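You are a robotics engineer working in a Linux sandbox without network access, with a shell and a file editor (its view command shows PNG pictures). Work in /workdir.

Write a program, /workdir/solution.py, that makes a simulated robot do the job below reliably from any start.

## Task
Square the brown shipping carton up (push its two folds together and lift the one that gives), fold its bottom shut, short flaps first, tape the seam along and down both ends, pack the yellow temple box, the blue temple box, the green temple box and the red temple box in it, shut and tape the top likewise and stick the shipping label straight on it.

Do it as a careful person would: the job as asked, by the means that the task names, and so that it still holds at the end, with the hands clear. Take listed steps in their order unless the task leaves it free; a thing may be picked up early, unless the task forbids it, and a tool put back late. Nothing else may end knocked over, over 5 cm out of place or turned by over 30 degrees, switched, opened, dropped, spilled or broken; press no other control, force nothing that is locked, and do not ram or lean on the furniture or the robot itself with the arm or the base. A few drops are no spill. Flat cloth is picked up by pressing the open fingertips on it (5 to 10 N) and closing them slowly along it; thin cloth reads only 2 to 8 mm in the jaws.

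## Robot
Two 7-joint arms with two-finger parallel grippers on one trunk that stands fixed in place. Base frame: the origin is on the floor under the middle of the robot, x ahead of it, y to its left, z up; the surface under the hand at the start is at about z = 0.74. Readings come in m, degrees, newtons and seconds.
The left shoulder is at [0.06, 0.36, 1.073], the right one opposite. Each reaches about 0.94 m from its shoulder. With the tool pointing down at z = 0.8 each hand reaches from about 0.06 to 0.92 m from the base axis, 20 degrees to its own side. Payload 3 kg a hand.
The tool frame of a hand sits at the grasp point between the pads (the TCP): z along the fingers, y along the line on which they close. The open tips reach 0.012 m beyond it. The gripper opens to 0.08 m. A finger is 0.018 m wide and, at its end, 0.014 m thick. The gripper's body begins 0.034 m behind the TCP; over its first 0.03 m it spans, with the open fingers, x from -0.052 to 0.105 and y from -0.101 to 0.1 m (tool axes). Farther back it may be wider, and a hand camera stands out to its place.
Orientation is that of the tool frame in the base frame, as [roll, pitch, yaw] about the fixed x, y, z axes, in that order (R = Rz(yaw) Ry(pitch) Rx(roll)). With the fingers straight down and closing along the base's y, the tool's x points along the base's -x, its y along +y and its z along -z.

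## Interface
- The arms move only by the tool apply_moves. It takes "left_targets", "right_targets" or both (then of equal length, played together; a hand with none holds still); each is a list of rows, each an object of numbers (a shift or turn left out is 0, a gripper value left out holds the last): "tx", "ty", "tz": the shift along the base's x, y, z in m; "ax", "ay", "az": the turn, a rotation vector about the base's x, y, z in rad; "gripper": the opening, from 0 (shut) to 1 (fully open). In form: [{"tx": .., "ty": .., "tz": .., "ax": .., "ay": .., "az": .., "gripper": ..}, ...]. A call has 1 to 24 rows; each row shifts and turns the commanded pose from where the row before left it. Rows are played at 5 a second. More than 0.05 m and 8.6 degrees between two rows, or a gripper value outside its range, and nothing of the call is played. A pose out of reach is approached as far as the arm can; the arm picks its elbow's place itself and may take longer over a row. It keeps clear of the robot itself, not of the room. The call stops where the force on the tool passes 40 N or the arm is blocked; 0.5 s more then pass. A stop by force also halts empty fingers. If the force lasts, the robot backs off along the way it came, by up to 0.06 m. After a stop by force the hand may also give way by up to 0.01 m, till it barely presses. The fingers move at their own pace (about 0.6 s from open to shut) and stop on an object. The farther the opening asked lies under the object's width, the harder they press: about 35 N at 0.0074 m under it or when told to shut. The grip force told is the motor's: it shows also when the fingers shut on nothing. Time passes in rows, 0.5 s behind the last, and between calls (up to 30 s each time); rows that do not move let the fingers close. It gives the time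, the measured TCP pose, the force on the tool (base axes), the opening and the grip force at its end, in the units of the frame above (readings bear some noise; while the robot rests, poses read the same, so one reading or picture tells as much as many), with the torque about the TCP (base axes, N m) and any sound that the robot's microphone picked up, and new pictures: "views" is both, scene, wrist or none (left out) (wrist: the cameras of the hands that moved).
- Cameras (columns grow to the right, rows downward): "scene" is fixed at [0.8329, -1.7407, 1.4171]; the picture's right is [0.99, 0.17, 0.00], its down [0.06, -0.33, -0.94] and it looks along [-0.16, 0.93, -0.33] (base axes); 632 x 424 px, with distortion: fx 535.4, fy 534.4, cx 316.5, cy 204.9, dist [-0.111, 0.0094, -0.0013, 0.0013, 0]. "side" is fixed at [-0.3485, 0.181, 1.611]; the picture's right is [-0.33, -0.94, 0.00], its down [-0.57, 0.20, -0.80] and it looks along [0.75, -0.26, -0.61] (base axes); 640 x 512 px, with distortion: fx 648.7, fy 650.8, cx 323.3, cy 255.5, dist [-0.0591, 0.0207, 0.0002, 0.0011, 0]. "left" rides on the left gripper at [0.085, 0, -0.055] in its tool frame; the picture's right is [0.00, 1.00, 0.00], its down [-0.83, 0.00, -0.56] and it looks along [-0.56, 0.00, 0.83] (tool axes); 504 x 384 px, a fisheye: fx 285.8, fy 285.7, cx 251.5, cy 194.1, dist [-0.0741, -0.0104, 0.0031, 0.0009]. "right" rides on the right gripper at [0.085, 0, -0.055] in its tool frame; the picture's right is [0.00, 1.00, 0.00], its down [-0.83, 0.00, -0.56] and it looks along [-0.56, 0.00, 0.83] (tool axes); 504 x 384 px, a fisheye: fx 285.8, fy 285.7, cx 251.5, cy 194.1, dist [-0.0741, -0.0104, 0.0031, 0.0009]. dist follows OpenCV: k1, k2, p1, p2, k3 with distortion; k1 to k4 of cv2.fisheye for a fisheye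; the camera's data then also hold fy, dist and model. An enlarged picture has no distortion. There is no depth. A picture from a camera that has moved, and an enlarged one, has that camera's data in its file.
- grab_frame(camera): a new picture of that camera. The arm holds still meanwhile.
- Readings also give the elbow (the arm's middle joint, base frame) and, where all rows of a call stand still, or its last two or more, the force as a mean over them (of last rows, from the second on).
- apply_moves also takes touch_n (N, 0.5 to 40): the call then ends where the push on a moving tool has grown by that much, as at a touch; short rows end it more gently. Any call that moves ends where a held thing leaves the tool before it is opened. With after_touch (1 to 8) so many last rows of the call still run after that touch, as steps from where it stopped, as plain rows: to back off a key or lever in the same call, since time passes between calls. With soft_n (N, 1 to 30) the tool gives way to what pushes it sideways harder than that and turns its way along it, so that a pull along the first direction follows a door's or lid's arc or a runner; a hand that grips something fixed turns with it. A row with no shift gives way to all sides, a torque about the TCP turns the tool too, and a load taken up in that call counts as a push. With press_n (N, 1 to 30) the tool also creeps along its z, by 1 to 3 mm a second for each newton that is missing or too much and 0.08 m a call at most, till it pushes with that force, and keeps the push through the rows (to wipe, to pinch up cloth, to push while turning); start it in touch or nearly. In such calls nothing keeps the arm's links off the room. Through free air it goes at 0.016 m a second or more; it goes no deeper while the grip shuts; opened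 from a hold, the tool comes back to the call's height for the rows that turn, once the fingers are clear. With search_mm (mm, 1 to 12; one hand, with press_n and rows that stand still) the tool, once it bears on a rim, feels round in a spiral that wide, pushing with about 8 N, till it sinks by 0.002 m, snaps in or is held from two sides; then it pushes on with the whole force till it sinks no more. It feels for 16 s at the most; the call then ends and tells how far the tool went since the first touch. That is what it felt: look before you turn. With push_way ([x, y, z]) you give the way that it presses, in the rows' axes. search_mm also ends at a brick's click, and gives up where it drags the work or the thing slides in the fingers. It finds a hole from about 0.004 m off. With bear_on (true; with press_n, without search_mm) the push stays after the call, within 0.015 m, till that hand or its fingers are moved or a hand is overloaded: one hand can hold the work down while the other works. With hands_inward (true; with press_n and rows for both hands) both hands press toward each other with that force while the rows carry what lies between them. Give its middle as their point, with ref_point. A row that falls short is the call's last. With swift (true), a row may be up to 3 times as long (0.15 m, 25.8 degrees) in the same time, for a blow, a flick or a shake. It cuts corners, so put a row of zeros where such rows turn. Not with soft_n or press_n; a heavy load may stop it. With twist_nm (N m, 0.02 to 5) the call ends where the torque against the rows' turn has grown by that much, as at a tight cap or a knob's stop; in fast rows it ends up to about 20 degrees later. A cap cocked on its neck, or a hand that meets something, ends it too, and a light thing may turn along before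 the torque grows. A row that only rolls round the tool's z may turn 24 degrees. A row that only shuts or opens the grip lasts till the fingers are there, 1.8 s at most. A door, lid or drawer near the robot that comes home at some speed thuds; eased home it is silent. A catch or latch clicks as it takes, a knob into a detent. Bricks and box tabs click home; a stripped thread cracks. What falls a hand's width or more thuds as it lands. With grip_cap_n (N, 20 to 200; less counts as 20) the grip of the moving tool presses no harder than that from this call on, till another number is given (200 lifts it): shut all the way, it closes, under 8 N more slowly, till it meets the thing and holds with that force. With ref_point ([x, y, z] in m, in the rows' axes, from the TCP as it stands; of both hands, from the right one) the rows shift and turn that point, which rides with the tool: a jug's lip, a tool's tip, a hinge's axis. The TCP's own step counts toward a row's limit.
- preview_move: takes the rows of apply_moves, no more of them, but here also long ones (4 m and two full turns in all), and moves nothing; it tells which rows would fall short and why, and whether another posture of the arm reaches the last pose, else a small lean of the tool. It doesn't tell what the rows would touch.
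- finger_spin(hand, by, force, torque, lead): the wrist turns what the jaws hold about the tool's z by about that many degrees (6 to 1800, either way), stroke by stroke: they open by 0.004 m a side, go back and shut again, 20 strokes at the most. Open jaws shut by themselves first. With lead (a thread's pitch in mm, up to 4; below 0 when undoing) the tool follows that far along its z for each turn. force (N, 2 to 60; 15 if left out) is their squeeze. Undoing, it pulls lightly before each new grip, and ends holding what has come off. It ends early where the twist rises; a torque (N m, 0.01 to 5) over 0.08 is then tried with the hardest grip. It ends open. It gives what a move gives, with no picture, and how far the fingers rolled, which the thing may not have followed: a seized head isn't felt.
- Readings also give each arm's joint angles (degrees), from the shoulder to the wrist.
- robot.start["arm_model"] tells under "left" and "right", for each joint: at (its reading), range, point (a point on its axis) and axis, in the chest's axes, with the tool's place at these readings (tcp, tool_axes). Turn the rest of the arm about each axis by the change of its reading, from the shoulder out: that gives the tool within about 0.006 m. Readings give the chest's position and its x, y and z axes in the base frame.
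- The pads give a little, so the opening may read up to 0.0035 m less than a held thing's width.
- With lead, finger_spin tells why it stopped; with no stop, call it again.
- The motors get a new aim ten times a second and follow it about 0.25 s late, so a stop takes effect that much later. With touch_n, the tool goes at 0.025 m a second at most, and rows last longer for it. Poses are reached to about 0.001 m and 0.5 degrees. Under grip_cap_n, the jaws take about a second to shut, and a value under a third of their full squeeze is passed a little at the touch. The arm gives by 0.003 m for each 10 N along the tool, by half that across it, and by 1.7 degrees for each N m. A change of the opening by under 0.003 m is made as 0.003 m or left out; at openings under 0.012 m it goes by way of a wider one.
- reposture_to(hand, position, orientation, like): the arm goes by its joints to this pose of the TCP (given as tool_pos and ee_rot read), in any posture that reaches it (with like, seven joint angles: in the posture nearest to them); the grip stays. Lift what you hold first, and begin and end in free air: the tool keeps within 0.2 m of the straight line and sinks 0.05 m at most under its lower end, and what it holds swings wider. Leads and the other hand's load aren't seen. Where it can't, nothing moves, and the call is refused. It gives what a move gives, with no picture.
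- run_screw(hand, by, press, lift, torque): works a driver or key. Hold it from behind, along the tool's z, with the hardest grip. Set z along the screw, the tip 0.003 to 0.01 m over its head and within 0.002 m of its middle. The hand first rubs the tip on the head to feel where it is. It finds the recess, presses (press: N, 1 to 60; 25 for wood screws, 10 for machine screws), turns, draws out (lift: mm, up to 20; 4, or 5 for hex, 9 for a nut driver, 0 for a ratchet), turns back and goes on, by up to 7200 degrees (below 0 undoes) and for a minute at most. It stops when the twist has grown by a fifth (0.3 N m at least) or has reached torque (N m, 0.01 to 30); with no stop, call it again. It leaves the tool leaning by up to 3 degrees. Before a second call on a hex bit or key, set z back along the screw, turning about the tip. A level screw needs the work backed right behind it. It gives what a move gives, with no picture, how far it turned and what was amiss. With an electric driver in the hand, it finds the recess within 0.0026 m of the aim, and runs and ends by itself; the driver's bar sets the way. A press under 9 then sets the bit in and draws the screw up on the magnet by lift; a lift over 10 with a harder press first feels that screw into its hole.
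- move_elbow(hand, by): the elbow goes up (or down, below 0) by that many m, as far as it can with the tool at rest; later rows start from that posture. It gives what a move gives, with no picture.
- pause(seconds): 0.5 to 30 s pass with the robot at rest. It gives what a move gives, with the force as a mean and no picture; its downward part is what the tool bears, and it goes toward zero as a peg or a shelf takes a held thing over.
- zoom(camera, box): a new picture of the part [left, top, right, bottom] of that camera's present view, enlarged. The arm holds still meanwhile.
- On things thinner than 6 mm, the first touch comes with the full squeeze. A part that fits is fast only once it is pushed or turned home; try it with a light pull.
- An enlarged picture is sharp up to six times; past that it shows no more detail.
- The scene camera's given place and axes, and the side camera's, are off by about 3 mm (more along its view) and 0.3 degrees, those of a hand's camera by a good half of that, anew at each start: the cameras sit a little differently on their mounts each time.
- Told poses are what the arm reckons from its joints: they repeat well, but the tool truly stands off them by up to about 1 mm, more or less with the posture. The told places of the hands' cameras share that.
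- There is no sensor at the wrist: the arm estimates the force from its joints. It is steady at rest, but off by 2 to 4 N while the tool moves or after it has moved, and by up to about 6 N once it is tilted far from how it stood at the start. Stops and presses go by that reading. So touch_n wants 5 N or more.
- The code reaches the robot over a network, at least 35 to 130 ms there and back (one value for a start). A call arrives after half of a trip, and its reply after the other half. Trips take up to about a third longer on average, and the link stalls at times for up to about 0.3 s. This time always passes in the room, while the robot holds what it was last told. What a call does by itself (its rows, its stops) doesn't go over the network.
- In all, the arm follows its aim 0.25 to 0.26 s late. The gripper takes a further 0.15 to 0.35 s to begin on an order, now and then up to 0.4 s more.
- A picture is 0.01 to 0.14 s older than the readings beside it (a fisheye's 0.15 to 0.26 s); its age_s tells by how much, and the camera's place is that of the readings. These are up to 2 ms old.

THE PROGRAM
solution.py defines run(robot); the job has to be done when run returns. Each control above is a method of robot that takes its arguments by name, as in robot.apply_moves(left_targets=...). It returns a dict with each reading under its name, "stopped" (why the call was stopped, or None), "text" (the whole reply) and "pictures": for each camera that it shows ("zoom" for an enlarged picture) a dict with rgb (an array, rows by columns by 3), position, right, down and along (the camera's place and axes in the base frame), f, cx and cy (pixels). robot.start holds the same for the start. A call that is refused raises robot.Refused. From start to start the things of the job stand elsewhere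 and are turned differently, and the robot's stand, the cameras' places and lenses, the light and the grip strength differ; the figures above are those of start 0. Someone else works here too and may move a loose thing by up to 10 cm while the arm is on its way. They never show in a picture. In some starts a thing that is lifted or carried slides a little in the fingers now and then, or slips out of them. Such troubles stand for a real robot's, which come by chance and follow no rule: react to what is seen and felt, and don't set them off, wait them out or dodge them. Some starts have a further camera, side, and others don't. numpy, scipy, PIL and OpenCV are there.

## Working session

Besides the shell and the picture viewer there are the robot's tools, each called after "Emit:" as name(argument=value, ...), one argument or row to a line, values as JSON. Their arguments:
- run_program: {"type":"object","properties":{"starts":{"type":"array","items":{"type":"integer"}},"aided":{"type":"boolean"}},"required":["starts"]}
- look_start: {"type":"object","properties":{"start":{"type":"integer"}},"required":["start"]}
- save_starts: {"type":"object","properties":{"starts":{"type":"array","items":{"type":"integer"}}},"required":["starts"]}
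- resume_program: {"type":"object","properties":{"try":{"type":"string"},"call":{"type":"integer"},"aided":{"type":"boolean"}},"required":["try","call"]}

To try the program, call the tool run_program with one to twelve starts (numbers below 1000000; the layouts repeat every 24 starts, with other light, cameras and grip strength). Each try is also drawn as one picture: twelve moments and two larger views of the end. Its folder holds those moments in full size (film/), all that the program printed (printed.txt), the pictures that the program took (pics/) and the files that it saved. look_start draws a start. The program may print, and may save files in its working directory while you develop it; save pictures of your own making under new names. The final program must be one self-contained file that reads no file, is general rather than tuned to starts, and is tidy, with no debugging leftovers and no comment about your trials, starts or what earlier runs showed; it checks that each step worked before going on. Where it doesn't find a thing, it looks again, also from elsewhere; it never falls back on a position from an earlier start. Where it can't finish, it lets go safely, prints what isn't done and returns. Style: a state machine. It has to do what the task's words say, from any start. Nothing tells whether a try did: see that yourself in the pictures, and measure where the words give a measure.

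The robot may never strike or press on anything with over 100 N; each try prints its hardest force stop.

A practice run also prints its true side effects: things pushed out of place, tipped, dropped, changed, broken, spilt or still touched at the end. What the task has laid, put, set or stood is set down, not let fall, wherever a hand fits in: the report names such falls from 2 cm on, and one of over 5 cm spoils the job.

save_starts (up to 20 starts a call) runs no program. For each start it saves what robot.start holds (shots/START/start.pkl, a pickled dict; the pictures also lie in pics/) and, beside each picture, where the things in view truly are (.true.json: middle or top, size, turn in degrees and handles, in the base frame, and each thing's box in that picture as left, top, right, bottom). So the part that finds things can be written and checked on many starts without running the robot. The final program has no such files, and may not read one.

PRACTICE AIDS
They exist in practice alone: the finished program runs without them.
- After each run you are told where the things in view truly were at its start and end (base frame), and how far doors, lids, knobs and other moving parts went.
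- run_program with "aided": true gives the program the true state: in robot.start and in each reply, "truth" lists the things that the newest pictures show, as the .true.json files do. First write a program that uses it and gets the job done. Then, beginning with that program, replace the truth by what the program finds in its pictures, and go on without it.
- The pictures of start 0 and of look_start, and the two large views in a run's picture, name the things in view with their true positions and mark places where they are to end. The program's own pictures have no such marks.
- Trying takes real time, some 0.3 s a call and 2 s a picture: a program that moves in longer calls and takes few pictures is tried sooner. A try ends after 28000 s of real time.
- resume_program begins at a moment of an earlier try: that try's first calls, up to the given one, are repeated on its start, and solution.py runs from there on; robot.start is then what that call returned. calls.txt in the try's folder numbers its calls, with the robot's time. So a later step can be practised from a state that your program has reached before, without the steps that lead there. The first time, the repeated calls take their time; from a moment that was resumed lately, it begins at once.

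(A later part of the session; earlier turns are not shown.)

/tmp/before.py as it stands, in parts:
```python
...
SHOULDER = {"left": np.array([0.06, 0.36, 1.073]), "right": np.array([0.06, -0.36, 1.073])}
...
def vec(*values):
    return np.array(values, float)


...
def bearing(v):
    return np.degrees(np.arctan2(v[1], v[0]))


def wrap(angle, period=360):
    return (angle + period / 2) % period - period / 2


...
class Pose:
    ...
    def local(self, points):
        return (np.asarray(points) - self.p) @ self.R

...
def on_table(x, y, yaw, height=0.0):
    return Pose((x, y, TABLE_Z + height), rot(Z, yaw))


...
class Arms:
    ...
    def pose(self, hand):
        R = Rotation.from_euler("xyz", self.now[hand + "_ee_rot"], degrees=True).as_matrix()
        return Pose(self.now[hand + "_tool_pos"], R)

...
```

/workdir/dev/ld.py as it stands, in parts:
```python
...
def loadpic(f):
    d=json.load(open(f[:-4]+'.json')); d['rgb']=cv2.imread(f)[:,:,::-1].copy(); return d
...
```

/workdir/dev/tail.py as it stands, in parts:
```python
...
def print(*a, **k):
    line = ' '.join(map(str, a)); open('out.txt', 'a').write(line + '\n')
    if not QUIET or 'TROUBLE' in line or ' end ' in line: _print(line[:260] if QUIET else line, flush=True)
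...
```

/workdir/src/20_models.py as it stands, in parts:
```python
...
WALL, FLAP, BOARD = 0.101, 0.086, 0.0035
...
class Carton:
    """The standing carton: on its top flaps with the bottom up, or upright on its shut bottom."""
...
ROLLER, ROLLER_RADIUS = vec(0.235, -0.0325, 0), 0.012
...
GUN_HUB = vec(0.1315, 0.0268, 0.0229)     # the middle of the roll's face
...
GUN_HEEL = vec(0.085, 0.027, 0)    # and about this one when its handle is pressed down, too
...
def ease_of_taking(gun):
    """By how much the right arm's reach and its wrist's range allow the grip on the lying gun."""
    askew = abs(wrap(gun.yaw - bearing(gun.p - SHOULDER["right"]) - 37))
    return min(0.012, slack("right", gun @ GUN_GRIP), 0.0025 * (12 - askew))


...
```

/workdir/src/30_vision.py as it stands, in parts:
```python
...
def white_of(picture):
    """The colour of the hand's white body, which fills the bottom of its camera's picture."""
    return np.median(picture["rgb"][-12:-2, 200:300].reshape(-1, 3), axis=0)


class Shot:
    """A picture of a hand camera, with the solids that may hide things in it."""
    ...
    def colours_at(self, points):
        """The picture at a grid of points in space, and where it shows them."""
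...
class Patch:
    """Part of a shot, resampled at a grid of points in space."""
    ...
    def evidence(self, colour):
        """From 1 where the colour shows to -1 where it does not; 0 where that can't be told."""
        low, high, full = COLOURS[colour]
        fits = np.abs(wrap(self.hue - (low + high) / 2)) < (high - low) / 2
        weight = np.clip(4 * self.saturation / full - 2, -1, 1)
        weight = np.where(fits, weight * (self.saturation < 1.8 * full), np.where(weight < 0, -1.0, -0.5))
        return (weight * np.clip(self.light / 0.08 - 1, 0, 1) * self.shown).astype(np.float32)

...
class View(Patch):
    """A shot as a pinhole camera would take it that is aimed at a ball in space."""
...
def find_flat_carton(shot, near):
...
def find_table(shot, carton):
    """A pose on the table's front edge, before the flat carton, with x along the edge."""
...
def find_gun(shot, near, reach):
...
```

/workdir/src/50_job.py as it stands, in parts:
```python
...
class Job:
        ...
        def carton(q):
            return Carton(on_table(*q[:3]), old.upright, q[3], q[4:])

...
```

View /workdir/dev/m.png

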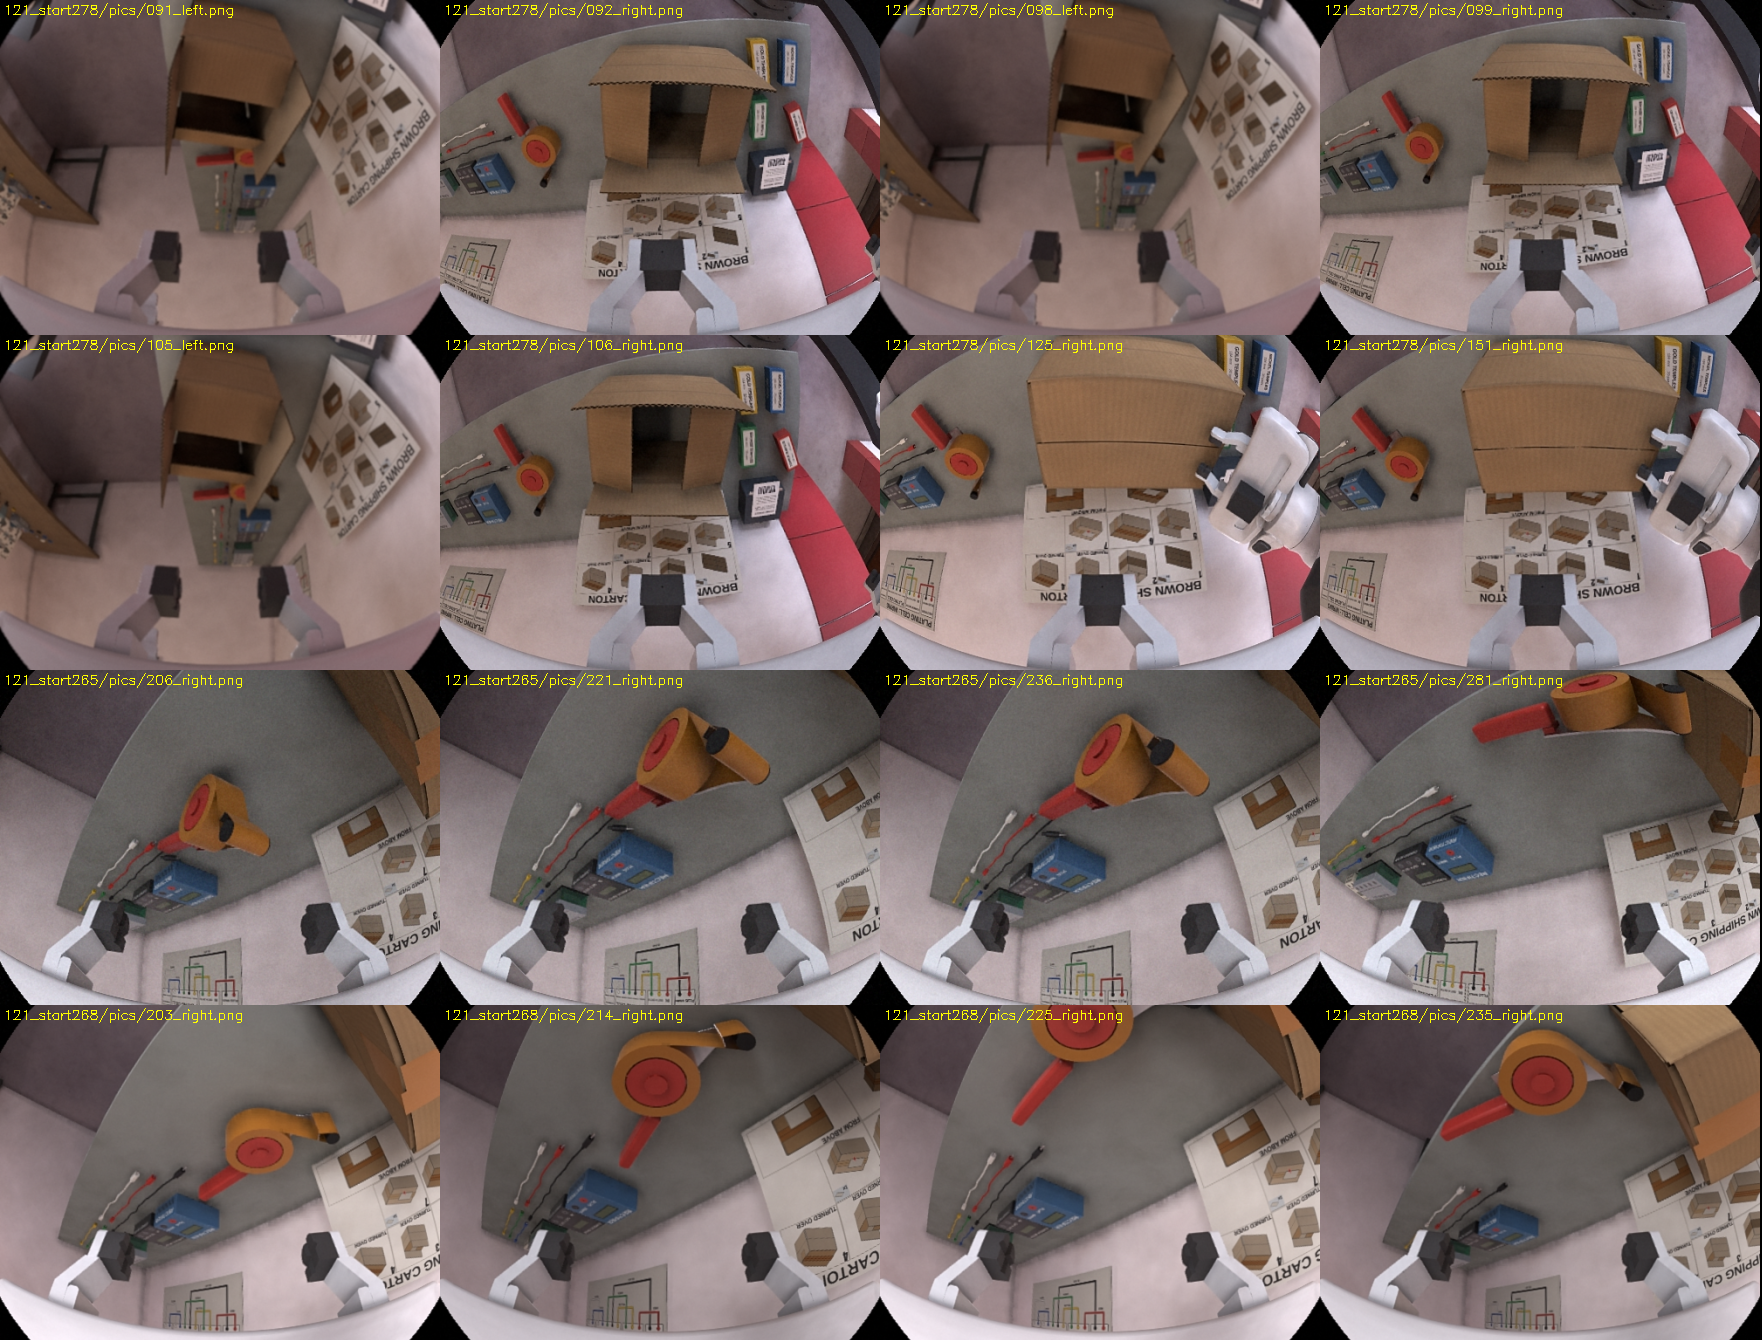

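```bash
cd /workdir && cat > dev/rc.py <<'EOF'
exec(open('/workdir/dev/rb.py').read().split("if __name__")[0])
run='runs/121_start278/pics/'
W={c:white_of(loadpic(run+f'000_{c}.png')) for c in ('left','right')}; print(W)
rows=[]
for n in ('091_left','092_right','106_right','125_right'):
    cam=n.split('_')[1]; s=Shot(loadpic(run+n+'.png'),W[cam]); print(n,'own white',white_of(s.picture))
    v=View(s,vec(0.629,-0.227,0.9),0.26,BOARD)
    m=(v.saturation>0.2)&v.shown&(v.hue>10)&(v.hue<90)
    print('  hue',np.percentile(v.hue[m],[5,25,50,75,95]),'sat',np.percentile(v.saturation[m],[5,25,50,75,95]))
    e=v.evidence('brown'); rgb,_=s.colours_at(v.points)
    rows.append(cv2.resize(np.vstack([rgb[...,::-1].astype(np.uint8),np.dstack([((e+1)*127).astype(np.uint8)]*3)]),None,fx=0.7,fy=0.7))
cv2.imwrite('dev/m.png',np.hstack(rows))
EOF
python3 dev/rc.py; grep -n "white" src/40_arms.py; grep -n "GUN_[A-Z]* *=\|^ROLLER" src/20_models.py; grep -n "def swung" -A40 src/20_models.py; cat src/90_run.py
```

```text
{'left': array([165., 151., 157.]), 'right': array([165., 142., 139.])}
091_left own white [132.5 108.  107. ]
  hue [33.054 51.58  54.526 58.528 62.87 ] sat [0.213 0.308 0.416 0.489 0.711]
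092_right own white [170. 151. 151.]
  hue [54.715 60.003 63.246 68.923 74.018] sat [0.204 0.225 0.343 0.404 0.733]
106_right own white [167. 147. 148.]
  hue [54.47  59.449 62.379 67.957 74.527] sat [0.205 0.235 0.35  0.407 0.73 ]
125_right own white [185. 163. 163.]
  hue [57.734 61.59  63.2   65.976 73.614] sat [0.207 0.269 0.313 0.343 0.747]
9:        self.white = {hand: white_of(robot.start["pictures"][hand]) for hand in SHOULDER}
115:        return Shot(picture, self.white[hand], hiding, last_row)
121:GUN_HEIGHT = 0.029
122:ROLLER, ROLLER_RADIUS = vec(0.235, -0.0325, 0), 0.012
123:GUN_MIDDLE = vec(0.094, 0.018, 0)
124:GUN_HUB = vec(0.1315, 0.0268, 0.0229)     # the middle of the roll's face
125:GUN_PIVOT = vec(0.16, 0.03, 0)     # it turns about this point when its handle is pushed sideways
126:GUN_HEEL = vec(0.085, 0.027, 0)    # and about this one when its handle is pressed down, too
127:GUN_GRIP = Pose((0.045, 0, 0.004), aim(180, -29))    # here the handle's end bears on the hand's body
128:ROLLER_BITE = 0.0033               # pressed this far, the arm's give bears on the roller with 6 N or more
150:def swung(gun, angle, pivot=GUN_PIVOT):
151-    return gun.at(*pivot, rot(Z, angle), pivot)
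152-
153-
154-def towing(point, pitch):
155-    """The open right hand with its far fingertip on a point. The flatter it leans, the farther it reaches."""
156-    R = aim(bearing(point - SHOULDER["right"]) + 215, -pitch) @ rot(Z, 5)
157-    return Pose().at(*point, R, TOE + Y * (STROKE + FINGER) / 2)
158-
159-
160-def ease_of_taking(gun):
161-    """By how much the right arm's reach and its wrist's range allow the grip on the lying gun."""
162-    askew = abs(wrap(gun.yaw - bearing(gun.p - SHOULDER["right"]) - 37))
163-    return min(0.012, slack("right", gun @ GUN_GRIP), 0.0025 * (12 - askew))
164-
165-
166-LABEL = vec(0.114, 0.076, 0.0)
167-FEEDER_TOP = 0.075
168-
169-
170-def feeder_blocks(label):
171-    """The feeder and the label on it. The label's x runs along it, away from the free end."""
172-    return [Block(label, (-0.035, -0.06, -FEEDER_TOP), (0.085, 0.06, 0.002)),
173-            Block(label, -LABEL / 2 - Z * 0.004, LABEL / 2 + Z * 0.002)]
174-
175-
176-def out_from_under(label, block):
177-    """The level shift that takes a block out from under the label's free and sticky end."""
178-    x, y, _ = label.local(block.skin()).T
179-    depth = x[(x < 0) & (np.abs(y) < LABEL[1] / 2 + 0.008)] + LABEL[0] / 2 + 0.01
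180-    return -label.R[:, 0] * depth.max(initial=0)
181-
182-
183-def pinching(label, x, z):
184-    """The right hand with one fingertip over the other, x from a label's free end and z above it."""
185-    return label.at(x - LABEL[0] / 2, 0, z, rot(Z, -90) @ aim(0, 0, 45) @ rot(Z, 180), TIP)
186-
187-
188-def corners_of(blocks):
189-    return [block.corners() for block in blocks]
190-

    # ---- mishaps

    def withdraw(self):
        """Set down the carton if it hangs by a flap, let go of it and bring both hands to rest."""
        arms = self.arms
        arms.settle(*SHOULDER)
        holding = [hand for hand in SHOULDER if arms.holds_board(hand)]
        if holding:
            arms.move(**{hand: arms.target[hand].moved(-Z * 0.05) for hand in holding}, step=0.005, touch_n=6)
            arms.grip(**dict.fromkeys(holding, 0.034))
        rise = {hand: max(TABLE_Z + 0.34 - pose.p[2], 0.01) for hand, pose in arms.target.items()}
        arms.fly(**{hand: [within_reach(hand, pose.moved(Z * 0.01 - pose.R[:, 2] * 0.015), 0),
                           within_reach(hand, pose.moved(Z * rise[hand] - pose.R[:, 2] * 0.03))]
                    for hand, pose in arms.target.items()}, step=0.02)
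        self.park("left", "right")

    def recover_erecting(self):
        """See whether the carton lies flat, lies open or stands, and go on from there."""
        self.withdraw()
        last = self.carton or Carton(self.flat.at(SHORT / 2 * cos(self.shear), 0, 0), False, max(self.shear, 30))
        shots = self.take_viewpoints(last.pose(0, 0, 0.08))
        sights = carton_sights(shots, last.pose(0, 0, 0.08), 0.34)
        lying, lying_score = fit(sights, lambda q: corners_of(lying_carton(on_table(*q[:3]), abs(q[3]))),
                                 (*last.pose(-0.07, 0, 0)[:2], last.pose.yaw, min(self.shear, 30)),
                                 (0.05, 0.05, 12, 15), rounds=34)
        standing, score = fit(sights, lambda q: corners_of(Carton(on_table(*q[:3]), False, q[3]).boards()),
                              (*last.pose.p[:2], last.pose.yaw, last.shear), (0.05, 0.05, 12, 20), rounds=34)
        require(max(lying_score, score) > 0.3, "the carton can't be made out")
        if score > lying_score:
            self.carton = Carton(on_table(*standing[:3]), False, standing[3])
            self.see_carton(shear=4, flaps=(8, 8, 8, 8))
            return "square"
        self.carton, self.flat, self.shear = None, on_table(*lying[:3]), abs(lying[3])
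        self.see_lying(shots)
        return "stand_up" if self.shear > 17 else "open_tube"

    def recover_folding(self):
        """Measure the carton and its flaps anew."""
        self.withdraw()
        shots = self.take_viewpoints(self.carton.pose(0, 0, self.carton.crease))
        for spread in (0.03, 0.012):
            self.see_carton(shots, spread, flaps=(10, 15, 10, 15), doubt=True)
        return "fold_short_flaps"

    def recover_carrying(self):
        """Set the carton down if it is still between the hands. Its tape tells whether it is turned over yet."""
        arms, old = self.arms, self.carton
        arms.settle(*SHOULDER)
        left, right = arms.target["left"], arms.target["right"]
        if self.clamped:
            self.unclamp(max(min(left.p[2], right.p[2]) - TABLE_Z - AXIS, 0))
        self.withdraw()
        for pose in (old.pose, on_table(*(left.p + right.p)[:2] / 2, bearing(right.p - left.p))):
            self.carton, shots = Carton(pose, old.upright, 90, old.flaps), self.take_viewpoints(pose(0, 0, old.waist))
            with contextlib.suppress(Trouble):
                carton = self.see_carton(shots, spread=0.03, flaps=UNBENT)
                break
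        else:
            raise Trouble("the carton has fallen over")
        self.park("left", "right")
        if self.taped and not carton.upright:
            if bare_length(shots, carton) < 0.16:
                return "turn_over"
            self.carton = Carton(carton.pose, True, carton.shear)
        return "check_packing" if self.carton.upright and self.boxes else "fold_short_flaps"

    def recover_labelling(self):
        """Go on from where the label is: on its feeder, in the jaws or on the carton."""
        self.withdraw()
        if self.label_on_feeder():
            return "take_label"
        self.label_held = not self.label_held      # it is not where it was thought to be
        return "lay_label" if self.label_held else "press_label"

    def give_up(self):
        """Set down what the right hand holds and bring both hands clear."""
        with contextlib.suppress(Trouble):
            state = "recover_taping" if self.holds_gun() else "recover_packing"
            while self.holds_gun() or self.held:
                state = getattr(self, state)()
        with contextlib.suppress(Trouble):
            self.withdraw()


# ---------------------------------------------------------------- the state machine

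RECOVERY = {state: recovery for recovery, states in {
    "recover_erecting": ("open_tube", "stand_up", "square"),
    "recover_folding": ("fold_short_flaps", "fold_long_flaps"),
    "recover_taping": ("find_gun_home", "shift_gun", "take_gun", "bring_gun", "tape_right_end", "tape_seam",
                       "tape_left_end", "return_gun", "lay_gun_down", "check_tape", "look_again_for_gun"),
    "recover_carrying": ("turn_over", "bring_back"),
    "recover_packing": ("check_packing", "pick_box", "draw_box", "shift_box", "place_box"),
    "recover_labelling": ("tidy_gun", "take_label", "lay_label", "press_label"),
}.items() for state in (recovery, *states)}
MOST_MISHAPS, MOST_VISITS = 8, 24      # for each kind of recovery, and for each state


def run(robot):
    job, state, visits = Job(robot), "survey", collections.Counter()
    while state:
        visits[state] += 1
        if visits[state] > (MOST_MISHAPS if RECOVERY.get(state) == state else MOST_VISITS):
            state = "give_up"
        try:
            state = getattr(job, state)()
        except Trouble as trouble:
            print(f"{state}: {trouble}")
            state = RECOVERY.get(state, "give_up")
    print("Not done: " + "; ".join(job.to_do) if job.to_do else "The carton is packed, taped and labelled.")
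```

View /workdir/dev/m.png

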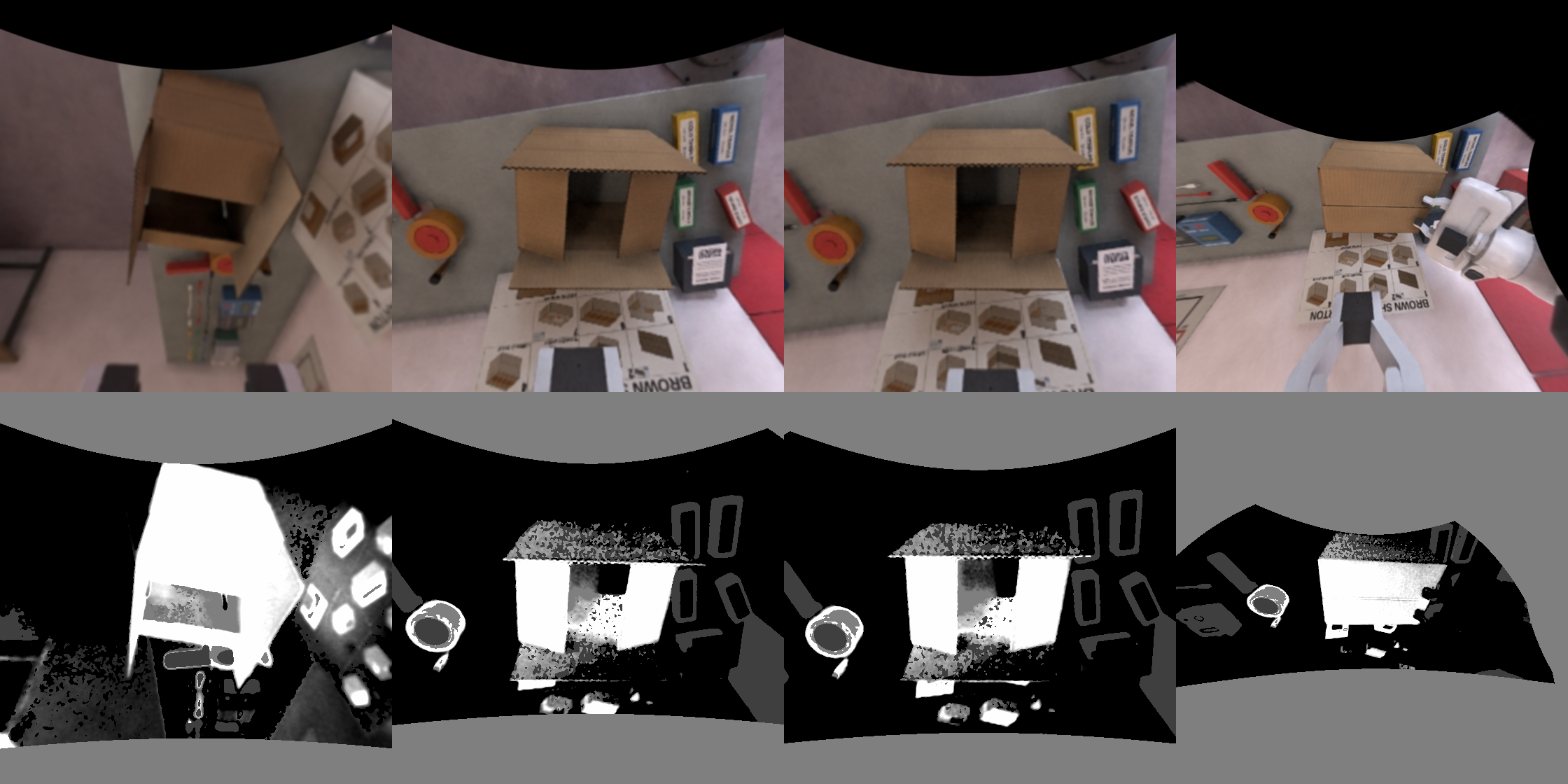

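```bash
cd /workdir && cat > dev/rc2.py <<'EOF'
exec(open('/workdir/dev/rb.py').read().split("if __name__")[0])
from multiprocessing import Pool
cv2.setNumThreads(1)
def one(run):
    run+='/pics/'
    try:
        wl,wr=white_of(loadpic(run+'000_left.png')),white_of(loadpic(run+'000_right.png'))
        right=Shot(loadpic(run+'002_right.png'),wr); left=Shot(loadpic(run+'003_left.png'),wl)
    except Exception as e: return None
    flat=find_flat_carton(right,right.pose.p)
    if flat is None: return None
    row=[int(run[-9:-6])]
    for s in (left,right):
        x,y=np.meshgrid(np.arange(-0.1,0.25,0.005),np.arange(-0.11,0.11,0.005))
        p=Patch(s,flat(np.dstack([x,y,0*x+0.006])))
        m=p.shown
        row+=[np.median(p.warm[m]),np.median(p.yellowish[m])] if m.sum()>50 else [np.nan]*2
    return row
runs=sorted(r for r in glob.glob('runs/1[12][0-9]_start*') if int(r[5:8])>=106)
with Pool(2) as p: res=[r for r in p.map(one,runs) if r]
a=np.array(res); print('run Lw Ly Rw Ry'); print(a[np.argsort(a[:,3]+a[:,4])][[0,1,2,3,4,5,-4,-3,-2,-1]].round(3)); print(np.nanpercentile(a,[0,10,50,90,100],axis=0).round(3)); print(a[a[:,0]==278])
EOF
cat > dev/rg.py <<'EOF'
exec(open('/workdir/dev/rb.py').read().split("if __name__")[0])
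run='runs/121_start268/pics/'
wr=white_of(loadpic(run+'000_right.png')); right=Shot(loadpic(run+'002_right.png'),wr)
j=object.__new__(Job); flat=find_flat_carton(right,right.pose.p); j.table=find_table(right,flat)
j.carton=Carton(on_table(0.579,-0.227,-52),False,88,(90,)*4)
print('table',j.table.p,j.table.yaw,'home',(h:=find_gun(right,flat(0.42,0,0),0.35)).p,h.yaw)
guns=[]
for n in (203,214,225,235,244,296):
    g=find_gun(Shot(loadpic(run+f'{n}_right.png'),wr),vec(0.75,-0.5,0),0.35)
    if g: guns.append(g); print(n,g.p,'yaw %.0f'%g.yaw,'hub',j.table.local(g(GUN_HUB)),'handle end',j.table.local(g(-0.054,0,0)),'turn %.0f'%wrap(bearing(g(GUN_HEEL) - SHOULDER["right"]) + 29 - g.yaw),'ease %.3f'%ease_of_taking(g), 'roller',j.carton.pose.local(g(ROLLER)))
    else: print(n,None)
EOF
(python3 dev/rc2.py &  python3 dev/rg.py; wait); sed -n '195,262p' runs/121_start268/calls.txt | awk '{printf "%s:%s ", $1,$4}'; echo; grep -n "def gun_shapes" -B14 -A10 src/20_models.py | sed -n 1,30p; for s in 265 268; do grep -n "" runs/121_start$s/calls.txt | sed -n '172,204p' | awk '{printf "%s %s %s|", $1,$2,$4}'; echo; done
```

```text
table [ 0.485 -0.342  0.74 ] -45.10622347105461 home [ 0.867 -0.572  0.769] 54.18639858944672
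203 [ 0.985 -0.483  0.769] yaw 135 hub [0.321 0.228 0.052] handle end [0.507 0.255 0.029] turn -111 ease -0.233 roller [0.215 0.166 0.029]
214 [ 0.964 -0.472  0.769] yaw 149 hub [0.309 0.19  0.052] handle end [0.483 0.261 0.029] turn -126 ease -0.267 roller [0.199 0.1   0.029]
225 [ 0.829 -0.521  0.769] yaw 133 hub [0.238 0.095 0.052] handle end [0.424 0.116 0.029] turn -114 ease -0.240 roller [0.149 0.027 0.029]
235 [ 0.754 -0.567  0.769] yaw 110 hub [0.218 0.062 0.052] handle end [0.398 0.009 0.029] turn -93 ease -0.195 roller [0.161 0.03  0.029]
244 [ 0.752 -0.568  0.769] yaw 110 hub [0.218 0.061 0.052] handle end [0.398 0.007 0.029] turn -93 ease -0.195 roller [0.162 0.03  0.029]
296 [ 0.753 -0.567  0.769] yaw 110 hub [0.218 0.062 0.052] handle end [0.398 0.009 0.029] turn -93 ease -0.195 roller [0.162 0.03  0.029]
run Lw Ly Rw Ry
[[278.      0.228   0.363   0.153   0.288]
 [262.      0.186   0.313   0.19    0.314]
 [252.      0.196   0.323   0.189   0.317]
 [269.      0.212   0.335   0.209   0.301]
 [241.      0.222   0.359   0.184   0.33 ]
 [253.      0.223   0.35    0.203   0.312]
 [230.      0.195   0.324   0.252   0.351]
 [267.      0.228   0.362   0.248   0.364]
 [260.      0.206   0.321   0.257   0.356]
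 [263.      0.133   0.285   0.274   0.368]]
[[218.      0.133   0.285   0.153   0.288]
 [229.4     0.194   0.321   0.191   0.313]
 [248.      0.208   0.332   0.203   0.33 ]
 [269.6     0.23    0.356   0.247   0.351]
 [284.      0.259   0.389   0.274   0.368]]
[[278.      0.228   0.363   0.153   0.288]]
195:reposture_to 196:apply_moves 197:grab_frame 198:apply_moves 199:reposture_to 200:reposture_to 201:apply_moves 202:grab_frame 203:grab_frame 204:apply_moves 205:grab_frame 206:apply_moves 207:reposture_to 208:reposture_to 209:apply_moves 210:grab_frame 211:grab_frame 212:apply_moves 213:grab_frame 214:apply_moves 215:reposture_to 216:reposture_to 217:apply_moves 218:grab_frame 219:grab_frame 220:apply_moves 221:grab_frame 222:apply_moves 223:reposture_to 224:reposture_to 225:apply_moves 226:grab_frame 227:grab_frame 228:apply_moves 229:grab_frame 230:apply_moves 231:reposture_to 232:reposture_to 233:apply_moves 234:grab_frame 235:grab_frame 236:apply_moves 237:grab_frame 238:apply_moves 239:reposture_to 240:reposture_to 241:apply_moves 242:grab_frame 243:grab_frame 244:apply_moves 245:grab_frame 246:apply_moves 247:reposture_to 248:reposture_to 249:apply_moves 250:grab_frame 251:grab_frame 252:apply_moves 253:grab_frame 254:apply_moves 255:reposture_to 256:reposture_to 
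118-
119-
120-# The tape gun's axes: x along the handle toward the head, z up as it lies; from the handle's middle.
121-GUN_HEIGHT = 0.029
122-ROLLER, ROLLER_RADIUS = vec(0.235, -0.0325, 0), 0.012
123-GUN_MIDDLE = vec(0.094, 0.018, 0)
124-GUN_HUB = vec(0.1315, 0.0268, 0.0229)     # the middle of the roll's face
125-GUN_PIVOT = vec(0.16, 0.03, 0)     # it turns about this point when its handle is pushed sideways
126-GUN_HEEL = vec(0.085, 0.027, 0)    # and about this one when its handle is pressed down, too
127-GUN_GRIP = Pose((0.045, 0, 0.004), aim(180, -29))    # here the handle's end bears on the hand's body
128-ROLLER_BITE = 0.0033               # pressed this far, the arm's give bears on the roller with 6 N or more
129-END = LONG / 2 + BOARD             # the seam's ends
130-
131-
132:def gun_shapes(pose):
133-    return [Block(pose, (-0.06, -0.011, -0.016), (0.065, 0.011, 0.016)).corners(),
134-            cylinder(pose, 0.130, 0.027, 0.0535, 0.024)]
135-
136-
137-def gun_red_shapes(pose):
138-    """The rounded handle and the face of the roll's hub."""
139-    rounding = [(0.0619 + 0.0077 * cos(t), side * (0.0032 + 0.0077 * cos(t)), 0.0051 + 0.0077 * sin(t))
140-                for t in (0, 30, 60, 90) for side in (-1, 1)]
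141-    return [pose(rounding + [(-0.06, y, z) for _, y, z in rounding]),
142-            cylinder(pose.at(*GUN_HUB), 0, 0, 0.0364, 0)]
172:172 344.4 grab_frame|173:173 346.3 apply_moves|174:174 348.6 reposture_to|175:175 350.1 reposture_to|176:176 351.2 apply_moves|177:177 354.7 reposture_to|178:178 357.0 reposture_to|179:179 360.0 apply_moves|180:180 360.1 grab_frame|181:181 360.2 grab_frame|182:182 366.1 apply_moves|183:183 366.2 grab_frame|184:184 368.2 apply_moves|185:185 368.2 grab_frame|186:186 369.8 apply_moves|187:187 373.4 reposture_to|188:188 375.6 apply_moves|189:189 376.8 apply_moves|190:190 380.4 reposture_to|191:191 382.6 reposture_to|192:192 385.7 apply_moves|193:193 385.8 grab_frame|194:194 385.9 grab_frame|195:195 390.8 apply_moves|196:196 390.9 grab_frame|197:197 393.0 apply_moves|198:198 393.1 grab_frame|199:199 394.9 apply_moves|200:200 398.5 reposture_to|201:201 401.1 apply_moves|202:202 402.7 apply_moves|203:203 404.3 apply_moves|204:204 408.0 reposture_to|
172:172 350.2 apply_moves|173:173 352.0 apply_moves|174:174 354.8 apply_moves|175:175 357.6 apply_moves|176:176 361.6 reposture_to|177:177 364.1 apply_moves|178:178 364.3 grab_frame|179:179 365.9 apply_moves|180:180 369.1 reposture_to|181:181 371.7 apply_moves|182:182 375.1 apply_moves|183:183 381.1 apply_moves|184:184 383.4 apply_moves|185:185 386.2 apply_moves|186:186 389.5 reposture_to|187:187 392.5 apply_moves|188:188 392.7 grab_frame|189:189 394.2 apply_moves|190:190 397.4 reposture_to|191:191 400.6 apply_moves|192:192 403.4 apply_moves|193:193 408.0 apply_moves|194:194 410.8 apply_moves|195:195 414.8 reposture_to|196:196 416.7 apply_moves|197:197 416.8 grab_frame|198:198 423.4 apply_moves|199:199 424.9 reposture_to|200:200 427.0 reposture_to|201:201 429.6 apply_moves|202:202 429.7 grab_frame|203:203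 429.9 grab_frame|204:204 435.0 apply_moves|
```

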